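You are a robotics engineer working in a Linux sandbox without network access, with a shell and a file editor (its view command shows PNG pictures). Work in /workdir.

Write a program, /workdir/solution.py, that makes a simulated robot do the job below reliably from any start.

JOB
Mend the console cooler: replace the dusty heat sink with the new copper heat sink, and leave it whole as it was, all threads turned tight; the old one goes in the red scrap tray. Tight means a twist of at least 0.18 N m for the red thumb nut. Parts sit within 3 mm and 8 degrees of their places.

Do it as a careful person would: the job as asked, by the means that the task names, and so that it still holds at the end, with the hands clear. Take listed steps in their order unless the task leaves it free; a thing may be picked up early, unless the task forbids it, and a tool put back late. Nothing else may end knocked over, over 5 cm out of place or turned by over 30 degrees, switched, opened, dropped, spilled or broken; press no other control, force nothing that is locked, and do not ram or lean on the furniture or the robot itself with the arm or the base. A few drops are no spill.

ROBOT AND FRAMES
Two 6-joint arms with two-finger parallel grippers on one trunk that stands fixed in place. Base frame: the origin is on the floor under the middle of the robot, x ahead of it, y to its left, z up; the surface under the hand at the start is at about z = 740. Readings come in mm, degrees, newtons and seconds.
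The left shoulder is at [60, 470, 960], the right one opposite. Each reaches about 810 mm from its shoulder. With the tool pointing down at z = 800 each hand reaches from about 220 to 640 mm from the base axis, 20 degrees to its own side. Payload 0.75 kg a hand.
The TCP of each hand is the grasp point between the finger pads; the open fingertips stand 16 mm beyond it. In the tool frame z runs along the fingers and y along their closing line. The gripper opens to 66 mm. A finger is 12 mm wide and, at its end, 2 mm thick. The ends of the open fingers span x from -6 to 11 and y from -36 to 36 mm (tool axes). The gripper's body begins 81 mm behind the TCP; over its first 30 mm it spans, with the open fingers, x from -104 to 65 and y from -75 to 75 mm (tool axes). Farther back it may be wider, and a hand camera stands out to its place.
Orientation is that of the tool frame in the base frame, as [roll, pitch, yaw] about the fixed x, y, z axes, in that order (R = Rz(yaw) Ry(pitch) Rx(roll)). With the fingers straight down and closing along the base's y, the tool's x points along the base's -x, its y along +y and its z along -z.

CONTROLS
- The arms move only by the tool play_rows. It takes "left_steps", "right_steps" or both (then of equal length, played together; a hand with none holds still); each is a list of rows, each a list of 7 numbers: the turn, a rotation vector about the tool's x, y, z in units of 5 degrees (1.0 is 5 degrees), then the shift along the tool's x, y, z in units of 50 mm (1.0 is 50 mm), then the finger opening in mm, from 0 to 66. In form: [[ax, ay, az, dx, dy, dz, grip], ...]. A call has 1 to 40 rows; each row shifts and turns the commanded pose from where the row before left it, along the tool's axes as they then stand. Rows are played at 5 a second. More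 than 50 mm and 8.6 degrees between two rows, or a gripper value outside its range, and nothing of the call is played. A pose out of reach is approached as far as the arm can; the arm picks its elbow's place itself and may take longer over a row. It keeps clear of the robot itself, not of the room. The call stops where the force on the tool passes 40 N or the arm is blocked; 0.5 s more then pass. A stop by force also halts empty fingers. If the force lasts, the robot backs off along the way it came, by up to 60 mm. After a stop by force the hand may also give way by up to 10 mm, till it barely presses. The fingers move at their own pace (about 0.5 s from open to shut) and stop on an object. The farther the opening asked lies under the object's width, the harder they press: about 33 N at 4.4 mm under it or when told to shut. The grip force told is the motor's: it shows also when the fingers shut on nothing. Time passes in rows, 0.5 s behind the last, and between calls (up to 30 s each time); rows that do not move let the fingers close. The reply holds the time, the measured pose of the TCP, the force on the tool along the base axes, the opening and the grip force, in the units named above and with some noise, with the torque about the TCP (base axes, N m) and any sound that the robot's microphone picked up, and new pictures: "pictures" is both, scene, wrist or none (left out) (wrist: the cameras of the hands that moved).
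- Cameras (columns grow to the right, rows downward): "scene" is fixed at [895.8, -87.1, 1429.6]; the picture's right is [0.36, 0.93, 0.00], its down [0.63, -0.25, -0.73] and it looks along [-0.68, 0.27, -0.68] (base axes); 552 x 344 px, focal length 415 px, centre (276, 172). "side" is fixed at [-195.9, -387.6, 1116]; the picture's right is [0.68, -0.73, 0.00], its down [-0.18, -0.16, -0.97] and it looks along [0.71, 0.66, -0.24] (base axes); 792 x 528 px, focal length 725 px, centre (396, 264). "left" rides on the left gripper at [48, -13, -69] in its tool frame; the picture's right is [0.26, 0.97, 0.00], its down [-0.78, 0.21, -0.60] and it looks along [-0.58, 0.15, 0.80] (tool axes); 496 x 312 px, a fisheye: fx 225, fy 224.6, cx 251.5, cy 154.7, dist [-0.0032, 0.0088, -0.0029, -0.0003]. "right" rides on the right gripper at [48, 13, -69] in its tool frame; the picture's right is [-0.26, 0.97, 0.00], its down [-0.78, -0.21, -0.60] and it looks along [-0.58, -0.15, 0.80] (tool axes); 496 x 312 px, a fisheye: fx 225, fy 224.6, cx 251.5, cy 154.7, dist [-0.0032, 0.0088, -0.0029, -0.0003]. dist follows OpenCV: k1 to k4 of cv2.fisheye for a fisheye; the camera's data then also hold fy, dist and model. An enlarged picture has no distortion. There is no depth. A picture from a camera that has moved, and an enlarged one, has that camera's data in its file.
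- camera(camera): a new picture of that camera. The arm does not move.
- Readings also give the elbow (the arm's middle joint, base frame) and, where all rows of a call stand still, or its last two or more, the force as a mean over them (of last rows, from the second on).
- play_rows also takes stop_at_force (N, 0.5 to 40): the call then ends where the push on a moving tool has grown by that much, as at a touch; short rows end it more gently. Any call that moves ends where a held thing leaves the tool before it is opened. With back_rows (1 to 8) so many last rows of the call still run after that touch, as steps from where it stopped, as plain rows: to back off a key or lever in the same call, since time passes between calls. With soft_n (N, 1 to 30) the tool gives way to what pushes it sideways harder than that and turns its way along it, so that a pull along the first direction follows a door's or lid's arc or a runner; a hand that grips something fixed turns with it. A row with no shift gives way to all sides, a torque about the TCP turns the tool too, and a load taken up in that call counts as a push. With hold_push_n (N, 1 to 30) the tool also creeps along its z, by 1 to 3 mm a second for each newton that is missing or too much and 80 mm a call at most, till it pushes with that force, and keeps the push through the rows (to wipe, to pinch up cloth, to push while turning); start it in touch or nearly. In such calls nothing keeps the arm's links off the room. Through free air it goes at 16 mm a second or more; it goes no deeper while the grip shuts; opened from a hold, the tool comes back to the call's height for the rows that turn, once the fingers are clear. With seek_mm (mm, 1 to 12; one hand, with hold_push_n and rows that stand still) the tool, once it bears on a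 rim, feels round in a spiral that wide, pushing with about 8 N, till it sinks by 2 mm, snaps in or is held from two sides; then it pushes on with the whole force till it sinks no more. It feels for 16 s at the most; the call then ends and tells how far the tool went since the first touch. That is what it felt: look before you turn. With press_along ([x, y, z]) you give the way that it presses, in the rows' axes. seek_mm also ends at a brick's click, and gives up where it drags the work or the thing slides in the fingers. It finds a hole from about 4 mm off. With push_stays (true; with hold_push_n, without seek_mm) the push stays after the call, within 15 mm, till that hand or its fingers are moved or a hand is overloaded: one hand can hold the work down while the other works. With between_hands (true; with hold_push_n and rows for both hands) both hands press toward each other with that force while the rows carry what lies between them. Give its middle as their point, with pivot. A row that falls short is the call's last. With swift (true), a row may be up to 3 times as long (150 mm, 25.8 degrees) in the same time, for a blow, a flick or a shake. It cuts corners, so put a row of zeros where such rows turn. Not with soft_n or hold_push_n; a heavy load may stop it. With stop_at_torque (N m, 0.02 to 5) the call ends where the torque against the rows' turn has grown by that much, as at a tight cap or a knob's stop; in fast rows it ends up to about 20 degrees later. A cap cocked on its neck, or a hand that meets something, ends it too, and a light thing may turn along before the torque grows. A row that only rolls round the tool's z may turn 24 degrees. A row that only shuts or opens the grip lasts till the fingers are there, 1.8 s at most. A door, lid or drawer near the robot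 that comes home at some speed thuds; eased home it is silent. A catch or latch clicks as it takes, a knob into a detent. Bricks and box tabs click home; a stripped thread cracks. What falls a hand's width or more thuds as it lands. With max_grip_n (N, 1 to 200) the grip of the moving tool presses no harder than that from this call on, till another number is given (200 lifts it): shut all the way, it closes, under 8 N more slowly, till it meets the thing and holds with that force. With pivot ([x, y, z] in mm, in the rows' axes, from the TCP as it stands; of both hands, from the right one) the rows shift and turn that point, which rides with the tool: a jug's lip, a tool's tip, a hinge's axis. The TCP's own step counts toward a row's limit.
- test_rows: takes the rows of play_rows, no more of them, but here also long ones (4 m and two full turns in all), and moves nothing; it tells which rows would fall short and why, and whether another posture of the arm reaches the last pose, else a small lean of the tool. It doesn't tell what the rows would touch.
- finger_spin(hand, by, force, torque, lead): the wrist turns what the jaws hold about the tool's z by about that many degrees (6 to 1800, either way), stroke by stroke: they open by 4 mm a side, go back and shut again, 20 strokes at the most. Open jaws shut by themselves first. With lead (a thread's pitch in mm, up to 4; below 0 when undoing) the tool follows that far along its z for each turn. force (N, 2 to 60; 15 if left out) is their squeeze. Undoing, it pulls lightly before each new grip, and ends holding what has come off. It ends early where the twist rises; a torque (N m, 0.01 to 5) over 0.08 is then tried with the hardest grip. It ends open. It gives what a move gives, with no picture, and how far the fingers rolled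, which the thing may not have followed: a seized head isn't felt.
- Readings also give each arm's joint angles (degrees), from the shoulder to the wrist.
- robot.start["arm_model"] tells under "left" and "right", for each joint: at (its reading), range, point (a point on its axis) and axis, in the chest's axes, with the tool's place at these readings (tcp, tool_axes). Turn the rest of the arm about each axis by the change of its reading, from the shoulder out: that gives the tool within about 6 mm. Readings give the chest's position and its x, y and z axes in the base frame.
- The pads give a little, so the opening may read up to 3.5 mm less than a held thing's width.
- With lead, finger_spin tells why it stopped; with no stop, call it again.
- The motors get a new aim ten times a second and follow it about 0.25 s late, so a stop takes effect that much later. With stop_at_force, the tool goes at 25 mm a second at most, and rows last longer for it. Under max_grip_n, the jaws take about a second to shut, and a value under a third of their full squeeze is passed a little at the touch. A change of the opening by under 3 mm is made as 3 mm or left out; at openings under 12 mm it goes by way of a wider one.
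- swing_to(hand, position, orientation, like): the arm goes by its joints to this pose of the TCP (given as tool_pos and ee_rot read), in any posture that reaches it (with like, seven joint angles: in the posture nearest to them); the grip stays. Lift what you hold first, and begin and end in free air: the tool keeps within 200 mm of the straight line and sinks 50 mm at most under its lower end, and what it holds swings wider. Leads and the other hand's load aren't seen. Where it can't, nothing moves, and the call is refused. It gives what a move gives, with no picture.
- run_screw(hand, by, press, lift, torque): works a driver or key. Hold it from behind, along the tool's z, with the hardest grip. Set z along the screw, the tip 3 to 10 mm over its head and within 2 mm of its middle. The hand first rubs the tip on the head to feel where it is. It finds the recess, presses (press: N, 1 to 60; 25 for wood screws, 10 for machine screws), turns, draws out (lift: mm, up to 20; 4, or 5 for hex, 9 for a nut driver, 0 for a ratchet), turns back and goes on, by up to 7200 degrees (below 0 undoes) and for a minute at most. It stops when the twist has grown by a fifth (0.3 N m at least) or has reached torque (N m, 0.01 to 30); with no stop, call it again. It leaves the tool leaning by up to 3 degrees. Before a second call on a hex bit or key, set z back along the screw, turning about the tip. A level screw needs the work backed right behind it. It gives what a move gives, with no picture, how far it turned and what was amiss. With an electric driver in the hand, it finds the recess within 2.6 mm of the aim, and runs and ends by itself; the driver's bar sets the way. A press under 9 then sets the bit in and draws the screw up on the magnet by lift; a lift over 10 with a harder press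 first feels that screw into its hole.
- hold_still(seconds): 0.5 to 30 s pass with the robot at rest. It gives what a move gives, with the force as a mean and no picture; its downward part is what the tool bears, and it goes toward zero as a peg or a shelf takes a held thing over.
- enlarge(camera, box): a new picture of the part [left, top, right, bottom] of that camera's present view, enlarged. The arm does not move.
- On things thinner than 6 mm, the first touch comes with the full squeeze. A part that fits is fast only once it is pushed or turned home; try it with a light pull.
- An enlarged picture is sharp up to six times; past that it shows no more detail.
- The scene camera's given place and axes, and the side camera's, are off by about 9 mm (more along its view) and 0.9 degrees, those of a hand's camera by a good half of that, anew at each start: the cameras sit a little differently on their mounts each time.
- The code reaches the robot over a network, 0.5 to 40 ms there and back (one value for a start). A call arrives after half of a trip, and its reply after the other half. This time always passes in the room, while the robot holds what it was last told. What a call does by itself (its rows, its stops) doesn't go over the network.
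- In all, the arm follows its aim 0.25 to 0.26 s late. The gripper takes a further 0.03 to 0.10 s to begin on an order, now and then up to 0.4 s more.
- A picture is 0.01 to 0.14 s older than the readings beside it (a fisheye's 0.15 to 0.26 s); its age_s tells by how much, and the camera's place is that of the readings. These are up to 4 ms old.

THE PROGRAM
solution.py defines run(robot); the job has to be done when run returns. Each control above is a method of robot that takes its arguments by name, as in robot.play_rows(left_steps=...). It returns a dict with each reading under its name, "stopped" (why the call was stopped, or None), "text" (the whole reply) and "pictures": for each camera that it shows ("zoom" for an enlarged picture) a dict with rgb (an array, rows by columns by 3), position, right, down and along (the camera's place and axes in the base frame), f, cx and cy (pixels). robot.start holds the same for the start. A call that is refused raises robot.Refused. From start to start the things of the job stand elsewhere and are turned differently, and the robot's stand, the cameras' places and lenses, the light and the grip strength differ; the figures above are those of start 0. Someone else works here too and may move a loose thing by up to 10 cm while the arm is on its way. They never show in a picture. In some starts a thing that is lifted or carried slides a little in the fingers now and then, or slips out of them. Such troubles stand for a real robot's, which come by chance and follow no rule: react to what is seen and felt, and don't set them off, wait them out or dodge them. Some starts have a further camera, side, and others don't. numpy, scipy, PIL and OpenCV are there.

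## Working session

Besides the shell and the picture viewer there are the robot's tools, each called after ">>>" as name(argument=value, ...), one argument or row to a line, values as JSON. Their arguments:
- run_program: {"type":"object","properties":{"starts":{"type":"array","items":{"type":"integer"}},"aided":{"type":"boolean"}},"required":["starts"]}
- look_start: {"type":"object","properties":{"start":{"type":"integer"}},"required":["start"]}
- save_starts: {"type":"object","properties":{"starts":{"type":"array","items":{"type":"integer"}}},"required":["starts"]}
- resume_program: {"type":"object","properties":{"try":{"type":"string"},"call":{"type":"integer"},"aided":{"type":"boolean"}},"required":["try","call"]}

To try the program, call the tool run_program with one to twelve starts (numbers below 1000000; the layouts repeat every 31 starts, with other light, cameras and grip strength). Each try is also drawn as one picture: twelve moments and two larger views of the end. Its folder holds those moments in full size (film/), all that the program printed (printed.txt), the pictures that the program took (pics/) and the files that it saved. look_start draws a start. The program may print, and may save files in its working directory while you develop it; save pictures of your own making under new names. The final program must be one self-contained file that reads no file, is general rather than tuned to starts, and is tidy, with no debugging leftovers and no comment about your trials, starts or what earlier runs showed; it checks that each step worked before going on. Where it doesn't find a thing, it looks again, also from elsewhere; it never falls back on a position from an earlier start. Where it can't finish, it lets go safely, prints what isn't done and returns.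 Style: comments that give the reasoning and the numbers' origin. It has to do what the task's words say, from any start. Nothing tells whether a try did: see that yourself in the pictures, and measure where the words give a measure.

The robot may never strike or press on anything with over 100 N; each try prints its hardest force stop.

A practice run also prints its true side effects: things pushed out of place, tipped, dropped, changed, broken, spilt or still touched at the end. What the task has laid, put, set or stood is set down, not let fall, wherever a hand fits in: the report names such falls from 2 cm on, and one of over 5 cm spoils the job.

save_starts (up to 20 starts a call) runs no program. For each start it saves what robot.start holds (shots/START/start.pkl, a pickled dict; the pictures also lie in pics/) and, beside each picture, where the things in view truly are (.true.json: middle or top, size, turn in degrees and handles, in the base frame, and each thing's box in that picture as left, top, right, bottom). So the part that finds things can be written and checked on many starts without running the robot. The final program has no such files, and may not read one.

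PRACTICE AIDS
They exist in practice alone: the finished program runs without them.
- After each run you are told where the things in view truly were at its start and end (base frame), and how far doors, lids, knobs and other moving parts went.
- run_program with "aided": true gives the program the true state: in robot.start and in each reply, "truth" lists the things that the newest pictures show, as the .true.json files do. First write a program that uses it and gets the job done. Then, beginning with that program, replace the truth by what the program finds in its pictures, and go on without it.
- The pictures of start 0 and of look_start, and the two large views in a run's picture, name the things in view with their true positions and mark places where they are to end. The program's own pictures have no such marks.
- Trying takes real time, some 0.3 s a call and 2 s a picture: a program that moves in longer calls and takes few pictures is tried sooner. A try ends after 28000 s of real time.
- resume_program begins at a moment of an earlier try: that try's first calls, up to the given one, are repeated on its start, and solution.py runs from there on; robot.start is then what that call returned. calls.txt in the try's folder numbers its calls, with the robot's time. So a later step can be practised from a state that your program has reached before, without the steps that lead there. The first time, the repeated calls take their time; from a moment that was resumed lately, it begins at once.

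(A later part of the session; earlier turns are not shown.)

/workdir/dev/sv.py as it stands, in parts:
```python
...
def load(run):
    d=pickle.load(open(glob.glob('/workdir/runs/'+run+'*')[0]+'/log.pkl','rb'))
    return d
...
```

```bash
cd /workdir/runs; python3 - <<'E'
import pickle,numpy as np
for r in ('022_start0',):
    L=pickle.load(open(r+'/log.pkl','rb'))['log']
    for i,l in enumerate(L):
        t=l['out'].get('truth')
        if t:
            print(i,l['call'])
            if isinstance(t,dict): t=t.get('things',t)
            for x in t:
                s=str(x)
                if 'nut' in s or 'console' in s[:40]: print('    ',s[:300])
E
head -c 1500 022_start0/calls.txt; python3 -c "
import json;print(json.dumps([x for x in json.load(open('/workdir/shots/0/pics/000_scene.true.json'))],indent=0)[:200])"; ls /workdir/shots/0 /workdir/shots/0/pics; grep -l finger_spin */solution.py
```

```text
0 play_rows
     {'name': 'open games console', 'centre': [361.0, 104.0, 801.0], 'size': [216.0, 166.0, 98.0], 'yaw': -89.0, 'tilt': 0, 'foot_top_z': [752.0, 850.0]}
     {'name': 'red thumb nut', 'centre': [365.0, 152.0, 847.0], 'size': [28.0, 28.0, 15.0], 'yaw': -108.0, 'tilt': 0, 'foot_top_z': [840.0, 855.0]}
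     {'name': 'red thumb nut', 'centre': [367.0, 56.0, 846.0], 'size': [28.0, 28.0, 15.0], 'yaw': -47.0, 'tilt': 0, 'foot_top_z': [839.0, 854.0]}
     {'name': 'console cooler leaflet', 'centre': [635.0, 13.0, 873.0], 'size': [420.0, 193.0, 265.0], 'yaw': -102.0, 'tilt': 0, 'foot_top_z': [740.0, 1005.0]}
1 hold_still
     {'name': 'open games console', 'centre': [361.0, 104.0, 801.0], 'size': [216.0, 166.0, 98.0], 'yaw': -89.0, 'tilt': 0, 'foot_top_z': [752.0, 850.0]}
     {'name': 'red thumb nut', 'centre': [365.0, 152.0, 847.0], 'size': [28.0, 28.0, 15.0], 'yaw': -108.0, 'tilt': 0, 'foot_top_z': [840.0, 855.0]}
     {'name': 'red thumb nut', 'centre': [367.0, 56.0, 846.0], 'size': [28.0, 28.0, 15.0], 'yaw': -47.0, 'tilt': 0, 'foot_top_z': [839.0, 854.0]}
     {'name': 'console cooler leaflet', 'centre': [635.0, 13.0, 873.0], 'size': [420.0, 193.0, 265.0], 'yaw': -102.0, 'tilt': 0, 'foot_top_z': [740.0, 1005.0]}
2 enlarge
     {'name': 'open games console', 'centre': [361.0, 104.0, 801.0], 'size': [216.0, 166.0, 98.0], 'yaw': -89.0, 'tilt': 0, 'foot_top_z': [752.0, 850.0]}
     {'name': 'red thumb nut', 'centre': [365.0, 152.0, 847.0], 'size': [28.0, 28.0, 15.0], 'yaw': -108.0, 'tilt': 0, 'foot_top_z': [840.0, 855.0]}
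     {'name': 'red thumb nut', 'centre': [367.0, 56.0, 846.0], 'size': [28.0, 28.0, 15.0], 'yaw': -47.0, 'tilt': 0, 'foot_top_z': [839.0, 854.0]}
     {'name': 'console cooler leaflet', 'centre': [635.0, 13.0, 873.0], 'size': [420.0, 193.0, 265.0], 'yaw': -102.0, 'tilt': 0, 'foot_top_z': [740.0, 1005.0]}
3 play_rows
     {'name': 'open games console', 'centre': [361.0, 104.0, 801.0], 'size': [216.0, 166.0, 98.0], 'yaw': -89.0, 'tilt': 0, 'foot_top_z': [752.0, 850.0]}
     {'name': 'red thumb nut', 'centre': [365.0, 152.0, 847.0], 'size': [28.0, 28.0, 15.0], 'yaw': -108.0, 'tilt': 0, 'foot_top_z': [840.0, 855.0]}
     {'name': 'red thumb nut', 'centre': [367.0, 56.0, 846.0], 'size': [28.0, 28.0, 15.0], 'yaw': -47.0, 'tilt': 0, 'foot_top_z': [839.0, 854.0]}
     {'name': 'console cooler leaflet', 'centre': [635.0, 13.0, 873.0], 'size': [420.0, 193.0, 265.0], 'yaw': -102.0, 'tilt': 0, 'foot_top_z': [740.0, 1005.0]}
4 play_rows
     {'name': 'open games console', 'centre': [361.0, 104.0, 801.0], 'size': [216.0, 166.0, 98.0], 'yaw': -89.0, 'tilt': 0, 'foot_top_z': [752.0, 850.0]}
     {'name': 'red thumb nut', 'centre': [365.0, 152.0, 847.0], 'size': [28.0, 28.0, 15.0], 'yaw': -108.0, 'tilt': 0, 'foot_top_z': [840.0, 855.0]}
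     {'name': 'red thumb nut', 'centre': [367.0, 56.0, 846.0], 'size': [28.0, 28.0, 15.0], 'yaw': -47.0, 'tilt': 0, 'foot_top_z': [839.0, 854.0]}
     {'name': 'console cooler leaflet', 'centre': [635.0, 13.0, 873.0], 'size': [420.0, 193.0, 265.0], 'yaw': -102.0, 'tilt': 0, 'foot_top_z': [740.0, 1005.0]}
5 play_rows
     {'name': 'open games console', 'centre': [361.0, 104.0, 801.0], 'size': [216.0, 166.0, 98.0], 'yaw': -89.0, 'tilt': 0, 'foot_top_z': [752.0, 850.0]}
     {'name': 'red thumb nut', 'centre': [365.0, 152.0, 847.0], 'size': [28.0, 28.0, 15.0], 'yaw': -108.0, 'tilt': 0, 'foot_top_z': [840.0, 855.0]}
     {'name': 'red thumb nut', 'centre': [367.0, 56.0, 846.0], 'size': [28.0, 28.0, 15.0], 'yaw': -47.0, 'tilt': 0, 'foot_top_z': [839.0, 854.0]}
     {'name': 'console cooler leaflet', 'centre': [635.0, 13.0, 873.0], 'size': [420.0, 193.0, 265.0], 'yaw': -102.0, 'tilt': 0, 'foot_top_z': [740.0, 1005.0]}
6 play_rows
     {'name': 'open games console', 'centre': [361.0, 104.0, 801.0], 'size': [216.0, 166.0, 98.0], 'yaw': -89.0, 'tilt': 0, 'foot_top_z': [752.0, 850.0]}
     {'name': 'red thumb nut', 'centre': [365.0, 152.0, 847.0], 'size': [28.0, 28.0, 15.0], 'yaw': -108.0, 'tilt': 0, 'foot_top_z': [840.0, 855.0]}
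     {'name': 'red thumb nut', 'centre': [367.0, 56.0, 846.0], 'size': [28.0, 28.0, 15.0], 'yaw': -47.0, 'tilt': 0, 'foot_top_z': [839.0, 854.0]}
     {'name': 'console cooler leaflet', 'centre': [635.0, 13.0, 873.0], 'size': [420.0, 193.0, 265.0], 'yaw': -102.0, 'tilt': 0, 'foot_top_z': [740.0, 1005.0]}
7 play_rows
     {'name': 'open games console', 'centre': [361.0, 104.0, 801.0], 'size': [216.0, 166.0, 98.0], 'yaw': -89.0, 'tilt': 0, 'foot_top_z': [752.0, 850.0]}
     {'name': 'red thumb nut', 'centre': [365.0, 152.0, 847.0], 'size': [28.0, 28.0, 15.0], 'yaw': -108.0, 'tilt': 0, 'foot_top_z': [840.0, 855.0]}
     {'name': 'red thumb nut', 'centre': [367.0, 56.0, 846.0], 'size': [28.0, 28.0, 15.0], 'yaw': -50.0, 'tilt': 0, 'foot_top_z': [839.0, 854.0]}
     {'name': 'console cooler leaflet', 'centre': [635.0, 13.0, 873.0], 'size': [420.0, 193.0, 265.0], 'yaw': -102.0, 'tilt': 0, 'foot_top_z': [740.0, 1005.0]}
8 play_rows
     {'name': 'open games console', 'centre': [361.0, 104.0, 801.0], 'size': [216.0, 166.0, 98.0], 'yaw': -89.0, 'tilt': 0, 'foot_top_z': [752.0, 850.0]}
     {'name': 'red thumb nut', 'centre': [365.0, 152.0, 847.0], 'size': [28.0, 28.0, 15.0], 'yaw': -108.0, 'tilt': 0, 'foot_top_z': [840.0, 855.0]}
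     {'name': 'red thumb nut', 'centre': [367.0, 56.0, 846.0], 'size': [28.0, 28.0, 15.0], 'yaw': -53.0, 'tilt': 0, 'foot_top_z': [839.0, 854.0]}
     {'name': 'console cooler leaflet', 'centre': [635.0, 13.0, 873.0], 'size': [420.0, 193.0, 265.0], 'yaw': -102.0, 'tilt': 0, 'foot_top_z': [740.0, 1005.0]}
9 play_rows
     {'name': 'open games console', 'centre': [361.0, 104.0, 801.0], 'size': [216.0, 166.0, 98.0], 'yaw': -89.0, 'tilt': 0, 'foot_top_z': [752.0, 850.0]}
     {'name': 'red thumb nut', 'centre': [365.0, 152.0, 847.0], 'size': [28.0, 28.0, 15.0], 'yaw': -108.0, 'tilt': 0, 'foot_top_z': [840.0, 855.0]}
     {'name': 'red thumb nut', 'centre': [367.0, 56.0, 846.0], 'size': [28.0, 28.0, 15.0], 'yaw': -56.0, 'tilt': 0, 'foot_top_z': [839.0, 854.0]}
     {'name': 'console cooler leaflet', 'centre': [635.0, 13.0, 873.0], 'size': [420.0, 193.0, 265.0], 'yaw': -102.0, 'tilt': 0, 'foot_top_z': [740.0, 1005.0]}
10 play_rows
     {'name': 'open games console', 'centre': [361.0, 104.0, 801.0], 'size': [216.0, 166.0, 98.0], 'yaw': -89.0, 'tilt': 0, 'foot_top_z': [752.0, 850.0]}
     {'name': 'red thumb nut', 'centre': [365.0, 152.0, 847.0], 'size': [28.0, 28.0, 15.0], 'yaw': -108.0, 'tilt': 0, 'foot_top_z': [840.0, 855.0]}
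     {'name': 'red thumb nut', 'centre': [367.0, 56.0, 846.0], 'size': [28.0, 28.0, 15.0], 'yaw': -59.0, 'tilt': 0, 'foot_top_z': [839.0, 854.0]}
     {'name': 'console cooler leaflet', 'centre': [635.0, 13.0, 873.0], 'size': [420.0, 193.0, 265.0], 'yaw': -102.0, 'tilt': 0, 'foot_top_z': [740.0, 1005.0]}
11 play_rows
     {'name': 'open games console', 'centre': [361.0, 104.0, 801.0], 'size': [216.0, 166.0, 98.0], 'yaw': -89.0, 'tilt': 0, 'foot_top_z': [752.0, 850.0]}
     {'name': 'red thumb nut', 'centre': [365.0, 152.0, 847.0], 'size': [28.0, 28.0, 15.0], 'yaw': -108.0, 'tilt': 0, 'foot_top_z': [840.0, 855.0]}
     {'name': 'red thumb nut', 'centre': [367.0, 56.0, 846.0], 'size': [28.0, 28.0, 15.0], 'yaw': -62.0, 'tilt': 0, 'foot_top_z': [839.0, 854.0]}
     {'name': 'console cooler leaflet', 'centre': [635.0, 13.0, 873.0], 'size': [420.0, 193.0, 265.0], 'yaw': -102.0, 'tilt': 0, 'foot_top_z': [740.0, 1005.0]}
12 play_rows
     {'name': 'open games console', 'centre': [361.0, 104.0, 801.0], 'size': [216.0, 166.0, 98.0], 'yaw': -89.0, 'tilt': 0, 'foot_top_z': [752.0, 850.0]}
     {'name': 'red thumb nut', 'centre': [365.0, 152.0, 847.0], 'size': [28.0, 28.0, 15.0], 'yaw': -108.0, 'tilt': 0, 'foot_top_z': [840.0, 855.0]}
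     {'name': 'red thumb nut', 'centre': [367.0, 56.0, 846.0], 'size': [28.0, 28.0, 15.0], 'yaw': -72.0, 'tilt': 0, 'foot_top_z': [839.0, 854.0]}
     {'name': 'console cooler leaflet', 'centre': [635.0, 13.0, 873.0], 'size': [420.0, 193.0, 265.0], 'yaw': -102.0, 'tilt': 0, 'foot_top_z': [740.0, 1005.0]}
13 play_rows
     {'name': 'open games console', 'centre': [361.0, 104.0, 801.0], 'size': [216.0, 166.0, 98.0], 'yaw': -89.0, 'tilt': 0, 'foot_top_z': [752.0, 850.0]}
     {'name': 'red thumb nut', 'centre': [365.0, 152.0, 847.0], 'size': [28.0, 28.0, 15.0], 'yaw': -108.0, 'tilt': 0, 'foot_top_z': [840.0, 855.0]}
     {'name': 'red thumb nut', 'centre': [367.0, 56.0, 846.0], 'size': [28.0, 28.0, 15.0], 'yaw': -75.0, 'tilt': 0, 'foot_top_z': [839.0, 854.0]}
     {'name': 'console cooler leaflet', 'centre': [635.0, 13.0, 873.0], 'size': [420.0, 193.0, 265.0], 'yaw': -102.0, 'tilt': 0, 'foot_top_z': [740.0, 1005.0]}
14 play_rows
     {'name': 'open games console', 'centre': [361.0, 104.0, 801.0], 'size': [216.0, 166.0, 98.0], 'yaw': -89.0, 'tilt': 0, 'foot_top_z': [752.0, 850.0]}
     {'name': 'red thumb nut', 'centre': [365.0, 152.0, 847.0], 'size': [28.0, 28.0, 15.0], 'yaw': -108.0, 'tilt': 0, 'foot_top_z': [840.0, 855.0]}
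     {'name': 'red thumb nut', 'centre': [367.0, 56.0, 846.0], 'size': [28.0, 28.0, 15.0], 'yaw': -85.0, 'tilt': 0, 'foot_top_z': [839.0, 854.0]}
     {'name': 'console cooler leaflet', 'centre': [635.0, 13.0, 873.0], 'size': [420.0, 193.0, 265.0], 'yaw': -102.0, 'tilt': 0, 'foot_top_z': [740.0, 1005.0]}
15 play_rows
     {'name': 'open games console', 'centre': [361.0, 104.0, 801.0], 'size': [216.0, 166.0, 98.0], 'yaw': -89.0, 'tilt': 0, 'foot_top_z': [752.0, 850.0]}
     {'name': 'red thumb nut', 'centre': [365.0, 152.0, 847.0], 'size': [28.0, 28.0, 15.0], 'yaw': -108.0, 'tilt': 0, 'foot_top_z': [840.0, 855.0]}
     {'name': 'red thumb nut', 'centre': [367.0, 56.0, 846.0], 'size': [28.0, 28.0, 15.0], 'yaw': -88.0, 'tilt': 0, 'foot_top_z': [839.0, 854.0]}
     {'name': 'console cooler leaflet', 'centre': [635.0, 13.0, 873.0], 'size': [420.0, 193.0, 265.0], 'yaw': -102.0, 'tilt': 0, 'foot_top_z': [740.0, 1005.0]}
16 play_rows
     {'name': 'open games console', 'centre': [361.0, 104.0, 801.0], 'size': [216.0, 166.0, 98.0], 'yaw': -89.0, 'tilt': 0, 'foot_top_z': [752.0, 850.0]}
     {'name': 'red thumb nut', 'centre': [365.0, 152.0, 847.0], 'size': [28.0, 28.0, 15.0], 'yaw': -108.0, 'tilt': 0, 'foot_top_z': [840.0, 855.0]}
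     {'name': 'red thumb nut', 'centre': [367.0, 56.0, 846.0], 'size': [28.0, 28.0, 15.0], 'yaw': -90.0, 'tilt': 0, 'foot_top_z': [839.0, 854.0]}
     {'name': 'console cooler leaflet', 'centre': [635.0, 13.0, 873.0], 'size': [420.0, 193.0, 265.0], 'yaw': -102.0, 'tilt': 0, 'foot_top_z': [740.0, 1005.0]}
17 play_rows
     {'name': 'open games console', 'centre': [361.0, 104.0, 801.0], 'size': [216.0, 166.0, 98.0], 'yaw': -89.0, 'tilt': 0, 'foot_top_z': [752.0, 850.0]}
     {'name': 'red thumb nut', 'centre': [365.0, 152.0, 847.0], 'size': [28.0, 28.0, 15.0], 'yaw': -108.0, 'tilt': 0, 'foot_top_z': [840.0, 855.0]}
     {'name': 'red thumb nut', 'centre': [366.0, 56.0, 846.0], 'size': [28.0, 28.0, 15.0], 'yaw': -95.0, 'tilt': 0, 'foot_top_z': [839.0, 854.0]}
     {'name': 'console cooler leaflet', 'centre': [635.0, 13.0, 873.0], 'size': [420.0, 193.0, 265.0], 'yaw': -102.0, 'tilt': 0, 'foot_top_z': [740.0, 1005.0]}
18 play_rows
     {'name': 'open games console', 'centre': [361.0, 104.0, 801.0], 'size': [216.0, 166.0, 98.0], 'yaw': -89.0, 'tilt': 0, 'foot_top_z': [752.0, 850.0]}
     {'name': 'red thumb nut', 'centre': [365.0, 152.0, 847.0], 'size': [28.0, 28.0, 15.0], 'yaw': -108.0, 'tilt': 0, 'foot_top_z': [840.0, 855.0]}
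     {'name': 'red thumb nut', 'centre': [366.0, 56.0, 846.0], 'size': [28.0, 28.0, 15.0], 'yaw': -97.0, 'tilt': 0, 'foot_top_z': [839.0, 854.0]}
     {'name': 'console cooler leaflet', 'centre': [635.0, 13.0, 873.0], 'size': [420.0, 193.0, 265.0], 'yaw': -102.0, 'tilt': 0, 'foot_top_z': [740.0, 1005.0]}
19 play_rows
     {'name': 'open games console', 'centre': [361.0, 104.0, 801.0], 'size': [216.0, 166.0, 98.0], 'yaw': -89.0, 'tilt': 0, 'foot_top_z': [752.0, 850.0]}
     {'name': 'red thumb nut', 'centre': [365.0, 152.0, 847.0], 'size': [28.0, 28.0, 15.0], 'yaw': -108.0, 'tilt': 0, 'foot_top_z': [840.0, 855.0]}
     {'name': 'red thumb nut', 'centre': [366.0, 56.0, 846.0], 'size': [28.0, 28.0, 15.0], 'yaw': -99.0, 'tilt': 0, 'foot_top_z': [839.0, 854.0]}
     {'name': 'console cooler leaflet', 'centre': [635.0, 13.0, 873.0], 'size': [420.0, 193.0, 265.0], 'yaw': -102.0, 'tilt': 0, 'foot_top_z': [740.0, 1005.0]}
20 play_rows
     {'name': 'open games console', 'centre': [361.0, 104.0, 801.0], 'size': [216.0, 166.0, 98.0], 'yaw': -89.0, 'tilt': 0, 'foot_top_z': [752.0, 850.0]}
     {'name': 'red thumb nut', 'centre': [365.0, 152.0, 847.0], 'size': [28.0, 28.0, 15.0], 'yaw': -108.0, 'tilt': 0, 'foot_top_z': [840.0, 855.0]}
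     {'name': 'red thumb nut', 'centre': [366.0, 56.0, 846.0], 'size': [28.0, 28.0, 15.0], 'yaw': -100.0, 'tilt': 0, 'foot_top_z': [839.0, 854.0]}
     {'name': 'console cooler leaflet', 'centre': [635.0, 13.0, 873.0], 'size': [420.0, 193.0, 265.0], 'yaw': -102.0, 'tilt': 0, 'foot_top_z': [740.0, 1005.0]}
21 play_rows
     {'name': 'open games console', 'centre': [361.0, 104.0, 801.0], 'size': [216.0, 166.0, 98.0], 'yaw': -89.0, 'tilt': 0, 'foot_top_z': [752.0, 850.0]}
     {'name': 'red thumb nut', 'centre': [365.0, 152.0, 847.0], 'size': [28.0, 28.0, 15.0], 'yaw': -108.0, 'tilt': 0, 'foot_top_z': [840.0, 855.0]}
     {'name': 'red thumb nut', 'centre': [366.0, 56.0, 846.0], 'size': [28.0, 28.0, 15.0], 'yaw': -102.0, 'tilt': 0, 'foot_top_z': [839.0, 854.0]}
     {'name': 'console cooler leaflet', 'centre': [635.0, 13.0, 873.0], 'size': [420.0, 193.0, 265.0], 'yaw': -102.0, 'tilt': 0, 'foot_top_z': [740.0, 1005.0]}
22 play_rows
     {'name': 'open games console', 'centre': [361.0, 104.0, 801.0], 'size': [216.0, 166.0, 98.0], 'yaw': -89.0, 'tilt': 0, 'foot_top_z': [752.0, 850.0]}
     {'name': 'red thumb nut', 'centre': [365.0, 152.0, 847.0], 'size': [28.0, 28.0, 15.0], 'yaw': -108.0, 'tilt': 0, 'foot_top_z': [840.0, 855.0]}
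     {'name': 'red thumb nut', 'centre': [366.0, 56.0, 846.0], 'size': [28.0, 28.0, 15.0], 'yaw': -102.0, 'tilt': 0, 'foot_top_z': [839.0, 854.0]}
     {'name': 'console cooler leaflet', 'centre': [635.0, 13.0, 873.0], 'size': [420.0, 193.0, 265.0], 'yaw': -102.0, 'tilt': 0, 'foot_top_z': [740.0, 1005.0]}
23 play_rows
     {'name': 'open games console', 'centre': [361.0, 104.0, 801.0], 'size': [216.0, 166.0, 98.0], 'yaw': -89.0, 'tilt': 0, 'foot_top_z': [752.0, 850.0]}
     {'name': 'red thumb nut', 'centre': [365.0, 152.0, 847.0], 'size': [28.0, 28.0, 15.0], 'yaw': -108.0, 'tilt': 0, 'foot_top_z': [840.0, 855.0]}
     {'name': 'red thumb nut', 'centre': [366.0, 56.0, 846.0], 'size': [28.0, 28.0, 15.0], 'yaw': -103.0, 'tilt': 0, 'foot_top_z': [839.0, 854.0]}
     {'name': 'console cooler leaflet', 'centre': [635.0, 13.0, 873.0], 'size': [420.0, 193.0, 265.0], 'yaw': -102.0, 'tilt': 0, 'foot_top_z': [740.0, 1005.0]}
24 play_rows
     {'name': 'open games console', 'centre': [361.0, 104.0, 801.0], 'size': [216.0, 166.0, 98.0], 'yaw': -89.0, 'tilt': 0, 'foot_top_z': [752.0, 850.0]}
< truncated lines 123-1234 >
...b nut', 'centre': [379.0, 51.0, 846.0], 'size': [28.0, 28.0, 15.0], 'yaw': -124.0, 'tilt': 0, 'foot_top_z': [839.0, 854.0]}
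     {'name': 'console cooler leaflet', 'centre': [635.0, 13.0, 873.0], 'size': [420.0, 193.0, 265.0], 'yaw': -102.0, 'tilt': 0, 'foot_top_z': [740.0, 1005.0]}
247 play_rows
     {'name': 'open games console', 'centre': [378.0, 99.0, 801.0], 'size': [216.0, 166.0, 98.0], 'yaw': -94.0, 'tilt': 0, 'foot_top_z': [752.0, 850.0]}
     {'name': 'red thumb nut', 'centre': [386.0, 147.0, 847.0], 'size': [28.0, 28.0, 15.0], 'yaw': 55.0, 'tilt': 0, 'foot_top_z': [839.0, 854.0]}
     {'name': 'red thumb nut', 'centre': [379.0, 51.0, 846.0], 'size': [28.0, 28.0, 15.0], 'yaw': -124.0, 'tilt': 0, 'foot_top_z': [839.0, 854.0]}
     {'name': 'console cooler leaflet', 'centre': [635.0, 13.0, 873.0], 'size': [420.0, 193.0, 265.0], 'yaw': -102.0, 'tilt': 0, 'foot_top_z': [740.0, 1005.0]}
248 play_rows
     {'name': 'open games console', 'centre': [378.0, 99.0, 801.0], 'size': [216.0, 166.0, 98.0], 'yaw': -94.0, 'tilt': 0, 'foot_top_z': [752.0, 850.0]}
     {'name': 'red thumb nut', 'centre': [386.0, 147.0, 847.0], 'size': [28.0, 28.0, 15.0], 'yaw': 55.0, 'tilt': 0, 'foot_top_z': [839.0, 854.0]}
     {'name': 'red thumb nut', 'centre': [379.0, 51.0, 846.0], 'size': [28.0, 28.0, 15.0], 'yaw': -124.0, 'tilt': 0, 'foot_top_z': [839.0, 854.0]}
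     {'name': 'console cooler leaflet', 'centre': [635.0, 13.0, 873.0], 'size': [420.0, 193.0, 265.0], 'yaw': -102.0, 'tilt': 0, 'foot_top_z': [740.0, 1005.0]}
249 play_rows
     {'name': 'open games console', 'centre': [378.0, 99.0, 801.0], 'size': [216.0, 166.0, 98.0], 'yaw': -94.0, 'tilt': 0, 'foot_top_z': [752.0, 850.0]}
     {'name': 'red thumb nut', 'centre': [386.0, 147.0, 847.0], 'size': [28.0, 28.0, 15.0], 'yaw': 55.0, 'tilt': 0, 'foot_top_z': [839.0, 854.0]}
     {'name': 'red thumb nut', 'centre': [379.0, 51.0, 846.0], 'size': [28.0, 28.0, 15.0], 'yaw': -124.0, 'tilt': 0, 'foot_top_z': [839.0, 854.0]}
     {'name': 'console cooler leaflet', 'centre': [635.0, 13.0, 873.0], 'size': [420.0, 193.0, 265.0], 'yaw': -102.0, 'tilt': 0, 'foot_top_z': [740.0, 1005.0]}
250 play_rows
     {'name': 'open games console', 'centre': [378.0, 99.0, 801.0], 'size': [216.0, 166.0, 98.0], 'yaw': -94.0, 'tilt': 0, 'foot_top_z': [752.0, 850.0]}
     {'name': 'red thumb nut', 'centre': [386.0, 147.0, 847.0], 'size': [28.0, 28.0, 15.0], 'yaw': 56.0, 'tilt': 0, 'foot_top_z': [839.0, 854.0]}
     {'name': 'red thumb nut', 'centre': [379.0, 51.0, 846.0], 'size': [28.0, 28.0, 15.0], 'yaw': -124.0, 'tilt': 0, 'foot_top_z': [839.0, 854.0]}
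     {'name': 'console cooler leaflet', 'centre': [635.0, 13.0, 873.0], 'size': [420.0, 193.0, 265.0], 'yaw': -102.0, 'tilt': 0, 'foot_top_z': [740.0, 1005.0]}
251 play_rows
     {'name': 'open games console', 'centre': [378.0, 99.0, 801.0], 'size': [216.0, 166.0, 98.0], 'yaw': -94.0, 'tilt': 0, 'foot_top_z': [752.0, 850.0]}
     {'name': 'red thumb nut', 'centre': [386.0, 147.0, 847.0], 'size': [28.0, 28.0, 15.0], 'yaw': 57.0, 'tilt': 0, 'foot_top_z': [839.0, 854.0]}
     {'name': 'red thumb nut', 'centre': [379.0, 51.0, 846.0], 'size': [28.0, 28.0, 15.0], 'yaw': -124.0, 'tilt': 0, 'foot_top_z': [839.0, 854.0]}
     {'name': 'console cooler leaflet', 'centre': [635.0, 13.0, 873.0], 'size': [420.0, 193.0, 265.0], 'yaw': -102.0, 'tilt': 0, 'foot_top_z': [740.0, 1005.0]}
252 play_rows
     {'name': 'open games console', 'centre': [378.0, 99.0, 801.0], 'size': [216.0, 166.0, 98.0], 'yaw': -94.0, 'tilt': 0, 'foot_top_z': [752.0, 850.0]}
     {'name': 'red thumb nut', 'centre': [386.0, 147.0, 847.0], 'size': [28.0, 28.0, 15.0], 'yaw': 64.0, 'tilt': 0, 'foot_top_z': [839.0, 854.0]}
     {'name': 'red thumb nut', 'centre': [379.0, 51.0, 846.0], 'size': [28.0, 28.0, 15.0], 'yaw': -124.0, 'tilt': 0, 'foot_top_z': [839.0, 854.0]}
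     {'name': 'console cooler leaflet', 'centre': [635.0, 13.0, 873.0], 'size': [420.0, 193.0, 265.0], 'yaw': -102.0, 'tilt': 0, 'foot_top_z': [740.0, 1005.0]}
253 play_rows
     {'name': 'open games console', 'centre': [378.0, 99.0, 801.0], 'size': [216.0, 166.0, 98.0], 'yaw': -94.0, 'tilt': 0, 'foot_top_z': [752.0, 850.0]}
     {'name': 'red thumb nut', 'centre': [386.0, 147.0, 847.0], 'size': [28.0, 28.0, 15.0], 'yaw': 67.0, 'tilt': 0, 'foot_top_z': [839.0, 854.0]}
     {'name': 'red thumb nut', 'centre': [379.0, 51.0, 846.0], 'size': [28.0, 28.0, 15.0], 'yaw': -123.0, 'tilt': 0, 'foot_top_z': [839.0, 854.0]}
     {'name': 'console cooler leaflet', 'centre': [635.0, 13.0, 873.0], 'size': [420.0, 193.0, 265.0], 'yaw': -102.0, 'tilt': 0, 'foot_top_z': [740.0, 1005.0]}
254 play_rows
     {'name': 'open games console', 'centre': [378.0, 99.0, 801.0], 'size': [216.0, 166.0, 98.0], 'yaw': -94.0, 'tilt': 0, 'foot_top_z': [752.0, 850.0]}
     {'name': 'red thumb nut', 'centre': [386.0, 147.0, 847.0], 'size': [28.0, 28.0, 15.0], 'yaw': 70.0, 'tilt': 0, 'foot_top_z': [839.0, 854.0]}
     {'name': 'red thumb nut', 'centre': [379.0, 51.0, 846.0], 'size': [28.0, 28.0, 15.0], 'yaw': -123.0, 'tilt': 0, 'foot_top_z': [839.0, 854.0]}
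     {'name': 'console cooler leaflet', 'centre': [635.0, 13.0, 873.0], 'size': [420.0, 193.0, 265.0], 'yaw': -102.0, 'tilt': 0, 'foot_top_z': [740.0, 1005.0]}
255 play_rows
     {'name': 'open games console', 'centre': [378.0, 99.0, 801.0], 'size': [216.0, 166.0, 98.0], 'yaw': -94.0, 'tilt': 0, 'foot_top_z': [752.0, 850.0]}
     {'name': 'red thumb nut', 'centre': [386.0, 147.0, 847.0], 'size': [28.0, 28.0, 15.0], 'yaw': 73.0, 'tilt': 0, 'foot_top_z': [839.0, 854.0]}
     {'name': 'red thumb nut', 'centre': [379.0, 51.0, 846.0], 'size': [28.0, 28.0, 15.0], 'yaw': -123.0, 'tilt': 0, 'foot_top_z': [839.0, 854.0]}
     {'name': 'console cooler leaflet', 'centre': [635.0, 13.0, 873.0], 'size': [420.0, 193.0, 265.0], 'yaw': -102.0, 'tilt': 0, 'foot_top_z': [740.0, 1005.0]}
256 play_rows
     {'name': 'open games console', 'centre': [378.0, 99.0, 801.0], 'size': [216.0, 166.0, 98.0], 'yaw': -94.0, 'tilt': 0, 'foot_top_z': [752.0, 850.0]}
     {'name': 'red thumb nut', 'centre': [386.0, 147.0, 847.0], 'size': [28.0, 28.0, 15.0], 'yaw': 76.0, 'tilt': 0, 'foot_top_z': [839.0, 854.0]}
     {'name': 'red thumb nut', 'centre': [379.0, 51.0, 846.0], 'size': [28.0, 28.0, 15.0], 'yaw': -123.0, 'tilt': 0, 'foot_top_z': [839.0, 854.0]}
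     {'name': 'console cooler leaflet', 'centre': [635.0, 13.0, 873.0], 'size': [420.0, 193.0, 265.0], 'yaw': -102.0, 'tilt': 0, 'foot_top_z': [740.0, 1005.0]}
257 play_rows
     {'name': 'open games console', 'centre': [378.0, 99.0, 801.0], 'size': [216.0, 166.0, 98.0], 'yaw': -94.0, 'tilt': 0, 'foot_top_z': [752.0, 850.0]}
     {'name': 'red thumb nut', 'centre': [386.0, 147.0, 847.0], 'size': [28.0, 28.0, 15.0], 'yaw': 78.0, 'tilt': 0, 'foot_top_z': [839.0, 854.0]}
     {'name': 'red thumb nut', 'centre': [379.0, 51.0, 846.0], 'size': [28.0, 28.0, 15.0], 'yaw': -123.0, 'tilt': 0, 'foot_top_z': [839.0, 854.0]}
     {'name': 'console cooler leaflet', 'centre': [635.0, 13.0, 873.0], 'size': [420.0, 193.0, 265.0], 'yaw': -102.0, 'tilt': 0, 'foot_top_z': [740.0, 1005.0]}
258 play_rows
     {'name': 'open games console', 'centre': [378.0, 99.0, 801.0], 'size': [216.0, 166.0, 98.0], 'yaw': -94.0, 'tilt': 0, 'foot_top_z': [752.0, 850.0]}
     {'name': 'red thumb nut', 'centre': [386.0, 147.0, 847.0], 'size': [28.0, 28.0, 15.0], 'yaw': 81.0, 'tilt': 0, 'foot_top_z': [839.0, 854.0]}
     {'name': 'red thumb nut', 'centre': [379.0, 51.0, 846.0], 'size': [28.0, 28.0, 15.0], 'yaw': -123.0, 'tilt': 0, 'foot_top_z': [839.0, 854.0]}
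     {'name': 'console cooler leaflet', 'centre': [635.0, 13.0, 873.0], 'size': [420.0, 193.0, 265.0], 'yaw': -102.0, 'tilt': 0, 'foot_top_z': [740.0, 1005.0]}
259 play_rows
     {'name': 'open games console', 'centre': [378.0, 99.0, 801.0], 'size': [216.0, 166.0, 98.0], 'yaw': -94.0, 'tilt': 0, 'foot_top_z': [752.0, 850.0]}
     {'name': 'red thumb nut', 'centre': [386.0, 147.0, 847.0], 'size': [28.0, 28.0, 15.0], 'yaw': 84.0, 'tilt': 0, 'foot_top_z': [839.0, 854.0]}
     {'name': 'red thumb nut', 'centre': [379.0, 51.0, 846.0], 'size': [28.0, 28.0, 15.0], 'yaw': -123.0, 'tilt': 0, 'foot_top_z': [839.0, 854.0]}
     {'name': 'console cooler leaflet', 'centre': [635.0, 13.0, 873.0], 'size': [420.0, 193.0, 265.0], 'yaw': -102.0, 'tilt': 0, 'foot_top_z': [740.0, 1005.0]}
260 play_rows
     {'name': 'open games console', 'centre': [378.0, 99.0, 801.0], 'size': [216.0, 166.0, 98.0], 'yaw': -94.0, 'tilt': 0, 'foot_top_z': [752.0, 850.0]}
     {'name': 'red thumb nut', 'centre': [386.0, 147.0, 847.0], 'size': [28.0, 28.0, 15.0], 'yaw': 87.0, 'tilt': 0, 'foot_top_z': [839.0, 854.0]}
     {'name': 'red thumb nut', 'centre': [379.0, 51.0, 846.0], 'size': [28.0, 28.0, 15.0], 'yaw': -123.0, 'tilt': 0, 'foot_top_z': [839.0, 854.0]}
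     {'name': 'console cooler leaflet', 'centre': [635.0, 13.0, 873.0], 'size': [420.0, 193.0, 265.0], 'yaw': -102.0, 'tilt': 0, 'foot_top_z': [740.0, 1005.0]}
261 play_rows
     {'name': 'open games console', 'centre': [378.0, 99.0, 801.0], 'size': [216.0, 166.0, 98.0], 'yaw': -94.0, 'tilt': 0, 'foot_top_z': [752.0, 850.0]}
     {'name': 'red thumb nut', 'centre': [386.0, 147.0, 847.0], 'size': [28.0, 28.0, 15.0], 'yaw': 90.0, 'tilt': 0, 'foot_top_z': [839.0, 854.0]}
     {'name': 'red thumb nut', 'centre': [379.0, 51.0, 846.0], 'size': [28.0, 28.0, 15.0], 'yaw': -123.0, 'tilt': 0, 'foot_top_z': [839.0, 854.0]}
     {'name': 'console cooler leaflet', 'centre': [635.0, 13.0, 873.0], 'size': [420.0, 193.0, 265.0], 'yaw': -102.0, 'tilt': 0, 'foot_top_z': [740.0, 1005.0]}
262 play_rows
     {'name': 'open games console', 'centre': [378.0, 99.0, 801.0], 'size': [216.0, 166.0, 98.0], 'yaw': -94.0, 'tilt': 0, 'foot_top_z': [752.0, 850.0]}
     {'name': 'red thumb nut', 'centre': [386.0, 147.0, 847.0], 'size': [28.0, 28.0, 15.0], 'yaw': 93.0, 'tilt': 0, 'foot_top_z': [839.0, 854.0]}
     {'name': 'red thumb nut', 'centre': [379.0, 51.0, 846.0], 'size': [28.0, 28.0, 15.0], 'yaw': -123.0, 'tilt': 0, 'foot_top_z': [839.0, 854.0]}
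     {'name': 'console cooler leaflet', 'centre': [635.0, 13.0, 873.0], 'size': [420.0, 193.0, 265.0], 'yaw': -102.0, 'tilt': 0, 'foot_top_z': [740.0, 1005.0]}
263 play_rows
     {'name': 'open games console', 'centre': [378.0, 99.0, 801.0], 'size': [216.0, 166.0, 98.0], 'yaw': -94.0, 'tilt': 0, 'foot_top_z': [752.0, 850.0]}
     {'name': 'red thumb nut', 'centre': [386.0, 147.0, 847.0], 'size': [28.0, 28.0, 15.0], 'yaw': 93.0, 'tilt': 0, 'foot_top_z': [839.0, 854.0]}
     {'name': 'red thumb nut', 'centre': [379.0, 51.0, 846.0], 'size': [28.0, 28.0, 15.0], 'yaw': -123.0, 'tilt': 0, 'foot_top_z': [838.0, 854.0]}
     {'name': 'console cooler leaflet', 'centre': [635.0, 13.0, 873.0], 'size': [420.0, 193.0, 265.0], 'yaw': -102.0, 'tilt': 0, 'foot_top_z': [740.0, 1005.0]}
264 hold_still
     {'name': 'open games console', 'centre': [378.0, 99.0, 801.0], 'size': [216.0, 166.0, 98.0], 'yaw': -94.0, 'tilt': 0, 'foot_top_z': [752.0, 850.0]}
     {'name': 'red thumb nut', 'centre': [386.0, 147.0, 847.0], 'size': [28.0, 28.0, 15.0], 'yaw': 93.0, 'tilt': 0, 'foot_top_z': [839.0, 854.0]}
     {'name': 'red thumb nut', 'centre': [379.0, 51.0, 846.0], 'size': [28.0, 28.0, 15.0], 'yaw': -123.0, 'tilt': 0, 'foot_top_z': [838.0, 854.0]}
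     {'name': 'console cooler leaflet', 'centre': [635.0, 13.0, 873.0], 'size': [420.0, 193.0, 265.0], 'yaw': -102.0, 'tilt': 0, 'foot_top_z': [740.0, 1005.0]}
265 enlarge
     {'name': 'open games console', 'centre': [378.0, 99.0, 801.0], 'size': [216.0, 166.0, 98.0], 'yaw': -94.0, 'tilt': 0, 'foot_top_z': [752.0, 850.0]}
     {'name': 'red thumb nut', 'centre': [386.0, 147.0, 847.0], 'size': [28.0, 28.0, 15.0], 'yaw': 93.0, 'tilt': 0, 'foot_top_z': [839.0, 854.0]}
     {'name': 'red thumb nut', 'centre': [379.0, 51.0, 846.0], 'size': [28.0, 28.0, 15.0], 'yaw': -123.0, 'tilt': 0, 'foot_top_z': [838.0, 854.0]}
     {'name': 'console cooler leaflet', 'centre': [635.0, 13.0, 873.0], 'size': [420.0, 193.0, 265.0], 'yaw': -102.0, 'tilt': 0, 'foot_top_z': [740.0, 1005.0]}
266 play_rows
     {'name': 'open games console', 'centre': [378.0, 99.0, 801.0], 'size': [216.0, 166.0, 98.0], 'yaw': -94.0, 'tilt': 0, 'foot_top_z': [752.0, 850.0]}
     {'name': 'red thumb nut', 'centre': [386.0, 147.0, 847.0], 'size': [28.0, 28.0, 15.0], 'yaw': 93.0, 'tilt': 0, 'foot_top_z': [839.0, 854.0]}
     {'name': 'red thumb nut', 'centre': [379.0, 51.0, 846.0], 'size': [28.0, 28.0, 15.0], 'yaw': -123.0, 'tilt': 0, 'foot_top_z': [838.0, 854.0]}
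     {'name': 'console cooler leaflet', 'centre': [635.0, 13.0, 873.0], 'size': [420.0, 193.0, 265.0], 'yaw': -102.0, 'tilt': 0, 'foot_top_z': [740.0, 1005.0]}
267 play_rows
     {'name': 'open games console', 'centre': [378.0, 99.0, 801.0], 'size': [216.0, 166.0, 98.0], 'yaw': -94.0, 'tilt': 0, 'foot_top_z': [752.0, 850.0]}
     {'name': 'red thumb nut', 'centre': [386.0, 147.0, 847.0], 'size': [28.0, 28.0, 15.0], 'yaw': 93.0, 'tilt': 0, 'foot_top_z': [839.0, 854.0]}
     {'name': 'red thumb nut', 'centre': [379.0, 51.0, 846.0], 'size': [28.0, 28.0, 15.0], 'yaw': -123.0, 'tilt': 0, 'foot_top_z': [838.0, 854.0]}
1 2.2 s play_rows
2 5.9 s play_rows
3 7.3 s play_rows
4 7.3 s camera
5 9.4 s play_rows
6 12.2 s play_rows
7 13.2 s hold_still
8 13.2 s camera
9 14.7 s hold_still
10 14.8 s enlarge
11 16.9 s play_rows
12 17.9 s hold_still
13 17.9 s enlarge
14 19.1 s hold_still
15 19.1 s enlarge
16 23.6 s play_rows
17 24.6 s hold_still
18 24.6 s enlarge
19 30.9 s play_rows
20 31.9 s hold_still
21 31.9 s enlarge
22 35.8 s play_rows
23 36.9 s hold_still
24 36.9 s enlarge
25 43.2 s play_rows
26 44.2 s hold_still
27 44.2 s enlarge
28 48.7 s play_rows
29 49.8 s hold_still
30 49.8 s camera
31 55.9 s play_rows
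32 57.0 s hold_still
33 57.0 s camera
34 58.6 s hold_still
35 58.6 s enlarge
36 62.6 s play_rows
37 63.7 s hold_still
38 63.7 s camera
39 67.3 s play_rows
40 68.3 s hold_still
41 68.3 s camera
42 70.4 s hold_still
43 70.4 s enlarge
44 74.7 s play_rows
45 75.7 s hold_still
46 75.8 s camera
47 86.0 s play_rows
48 87.1 s hold_still
49 87.1 s enlarge
50 88.3 s play_rows
51 89.2 s play_rows
52 90.0 s play_rows
53 90.7 s play_rows
54 92.3 s play_rows
55 95.8 s play_rows
56 99.5 s play_rows
57 100.5 s hold_still
58 100.6 s enlarge
59 101.5 s play_rows
60 103.2 s play_rows
61 106.8 s play_rows
62 110.7 s play_rows
63 111.4 s play_rows
64 113.3 s play_rows
65 116.9 s play_rows
66 120.8 s play_rows
67 122.6 s play_rows
68 125.9 s play_rows
69 129.8 s play_rows
70 130.8 s hold_still
71 130.9 s enlarge
72 132.7 s play_rows
73 136.1 s play_rows
74 140.0 s play_rows
75 141.8 s play_rows
76 145.2 s play_rows
7[
"time_s",
"things"
]
/workdir/shots/0:
pics
start.pkl

/workdir/shots/0/pics:
000_left.json
000_left.png
000_left.true.json
000_right.json
000_right.png
000_right.true.json
000_scene.json
000_scene.png
000_scene.true.json
000_side.json
000_side.png
000_side.true.json
009_start0/solution.py
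```

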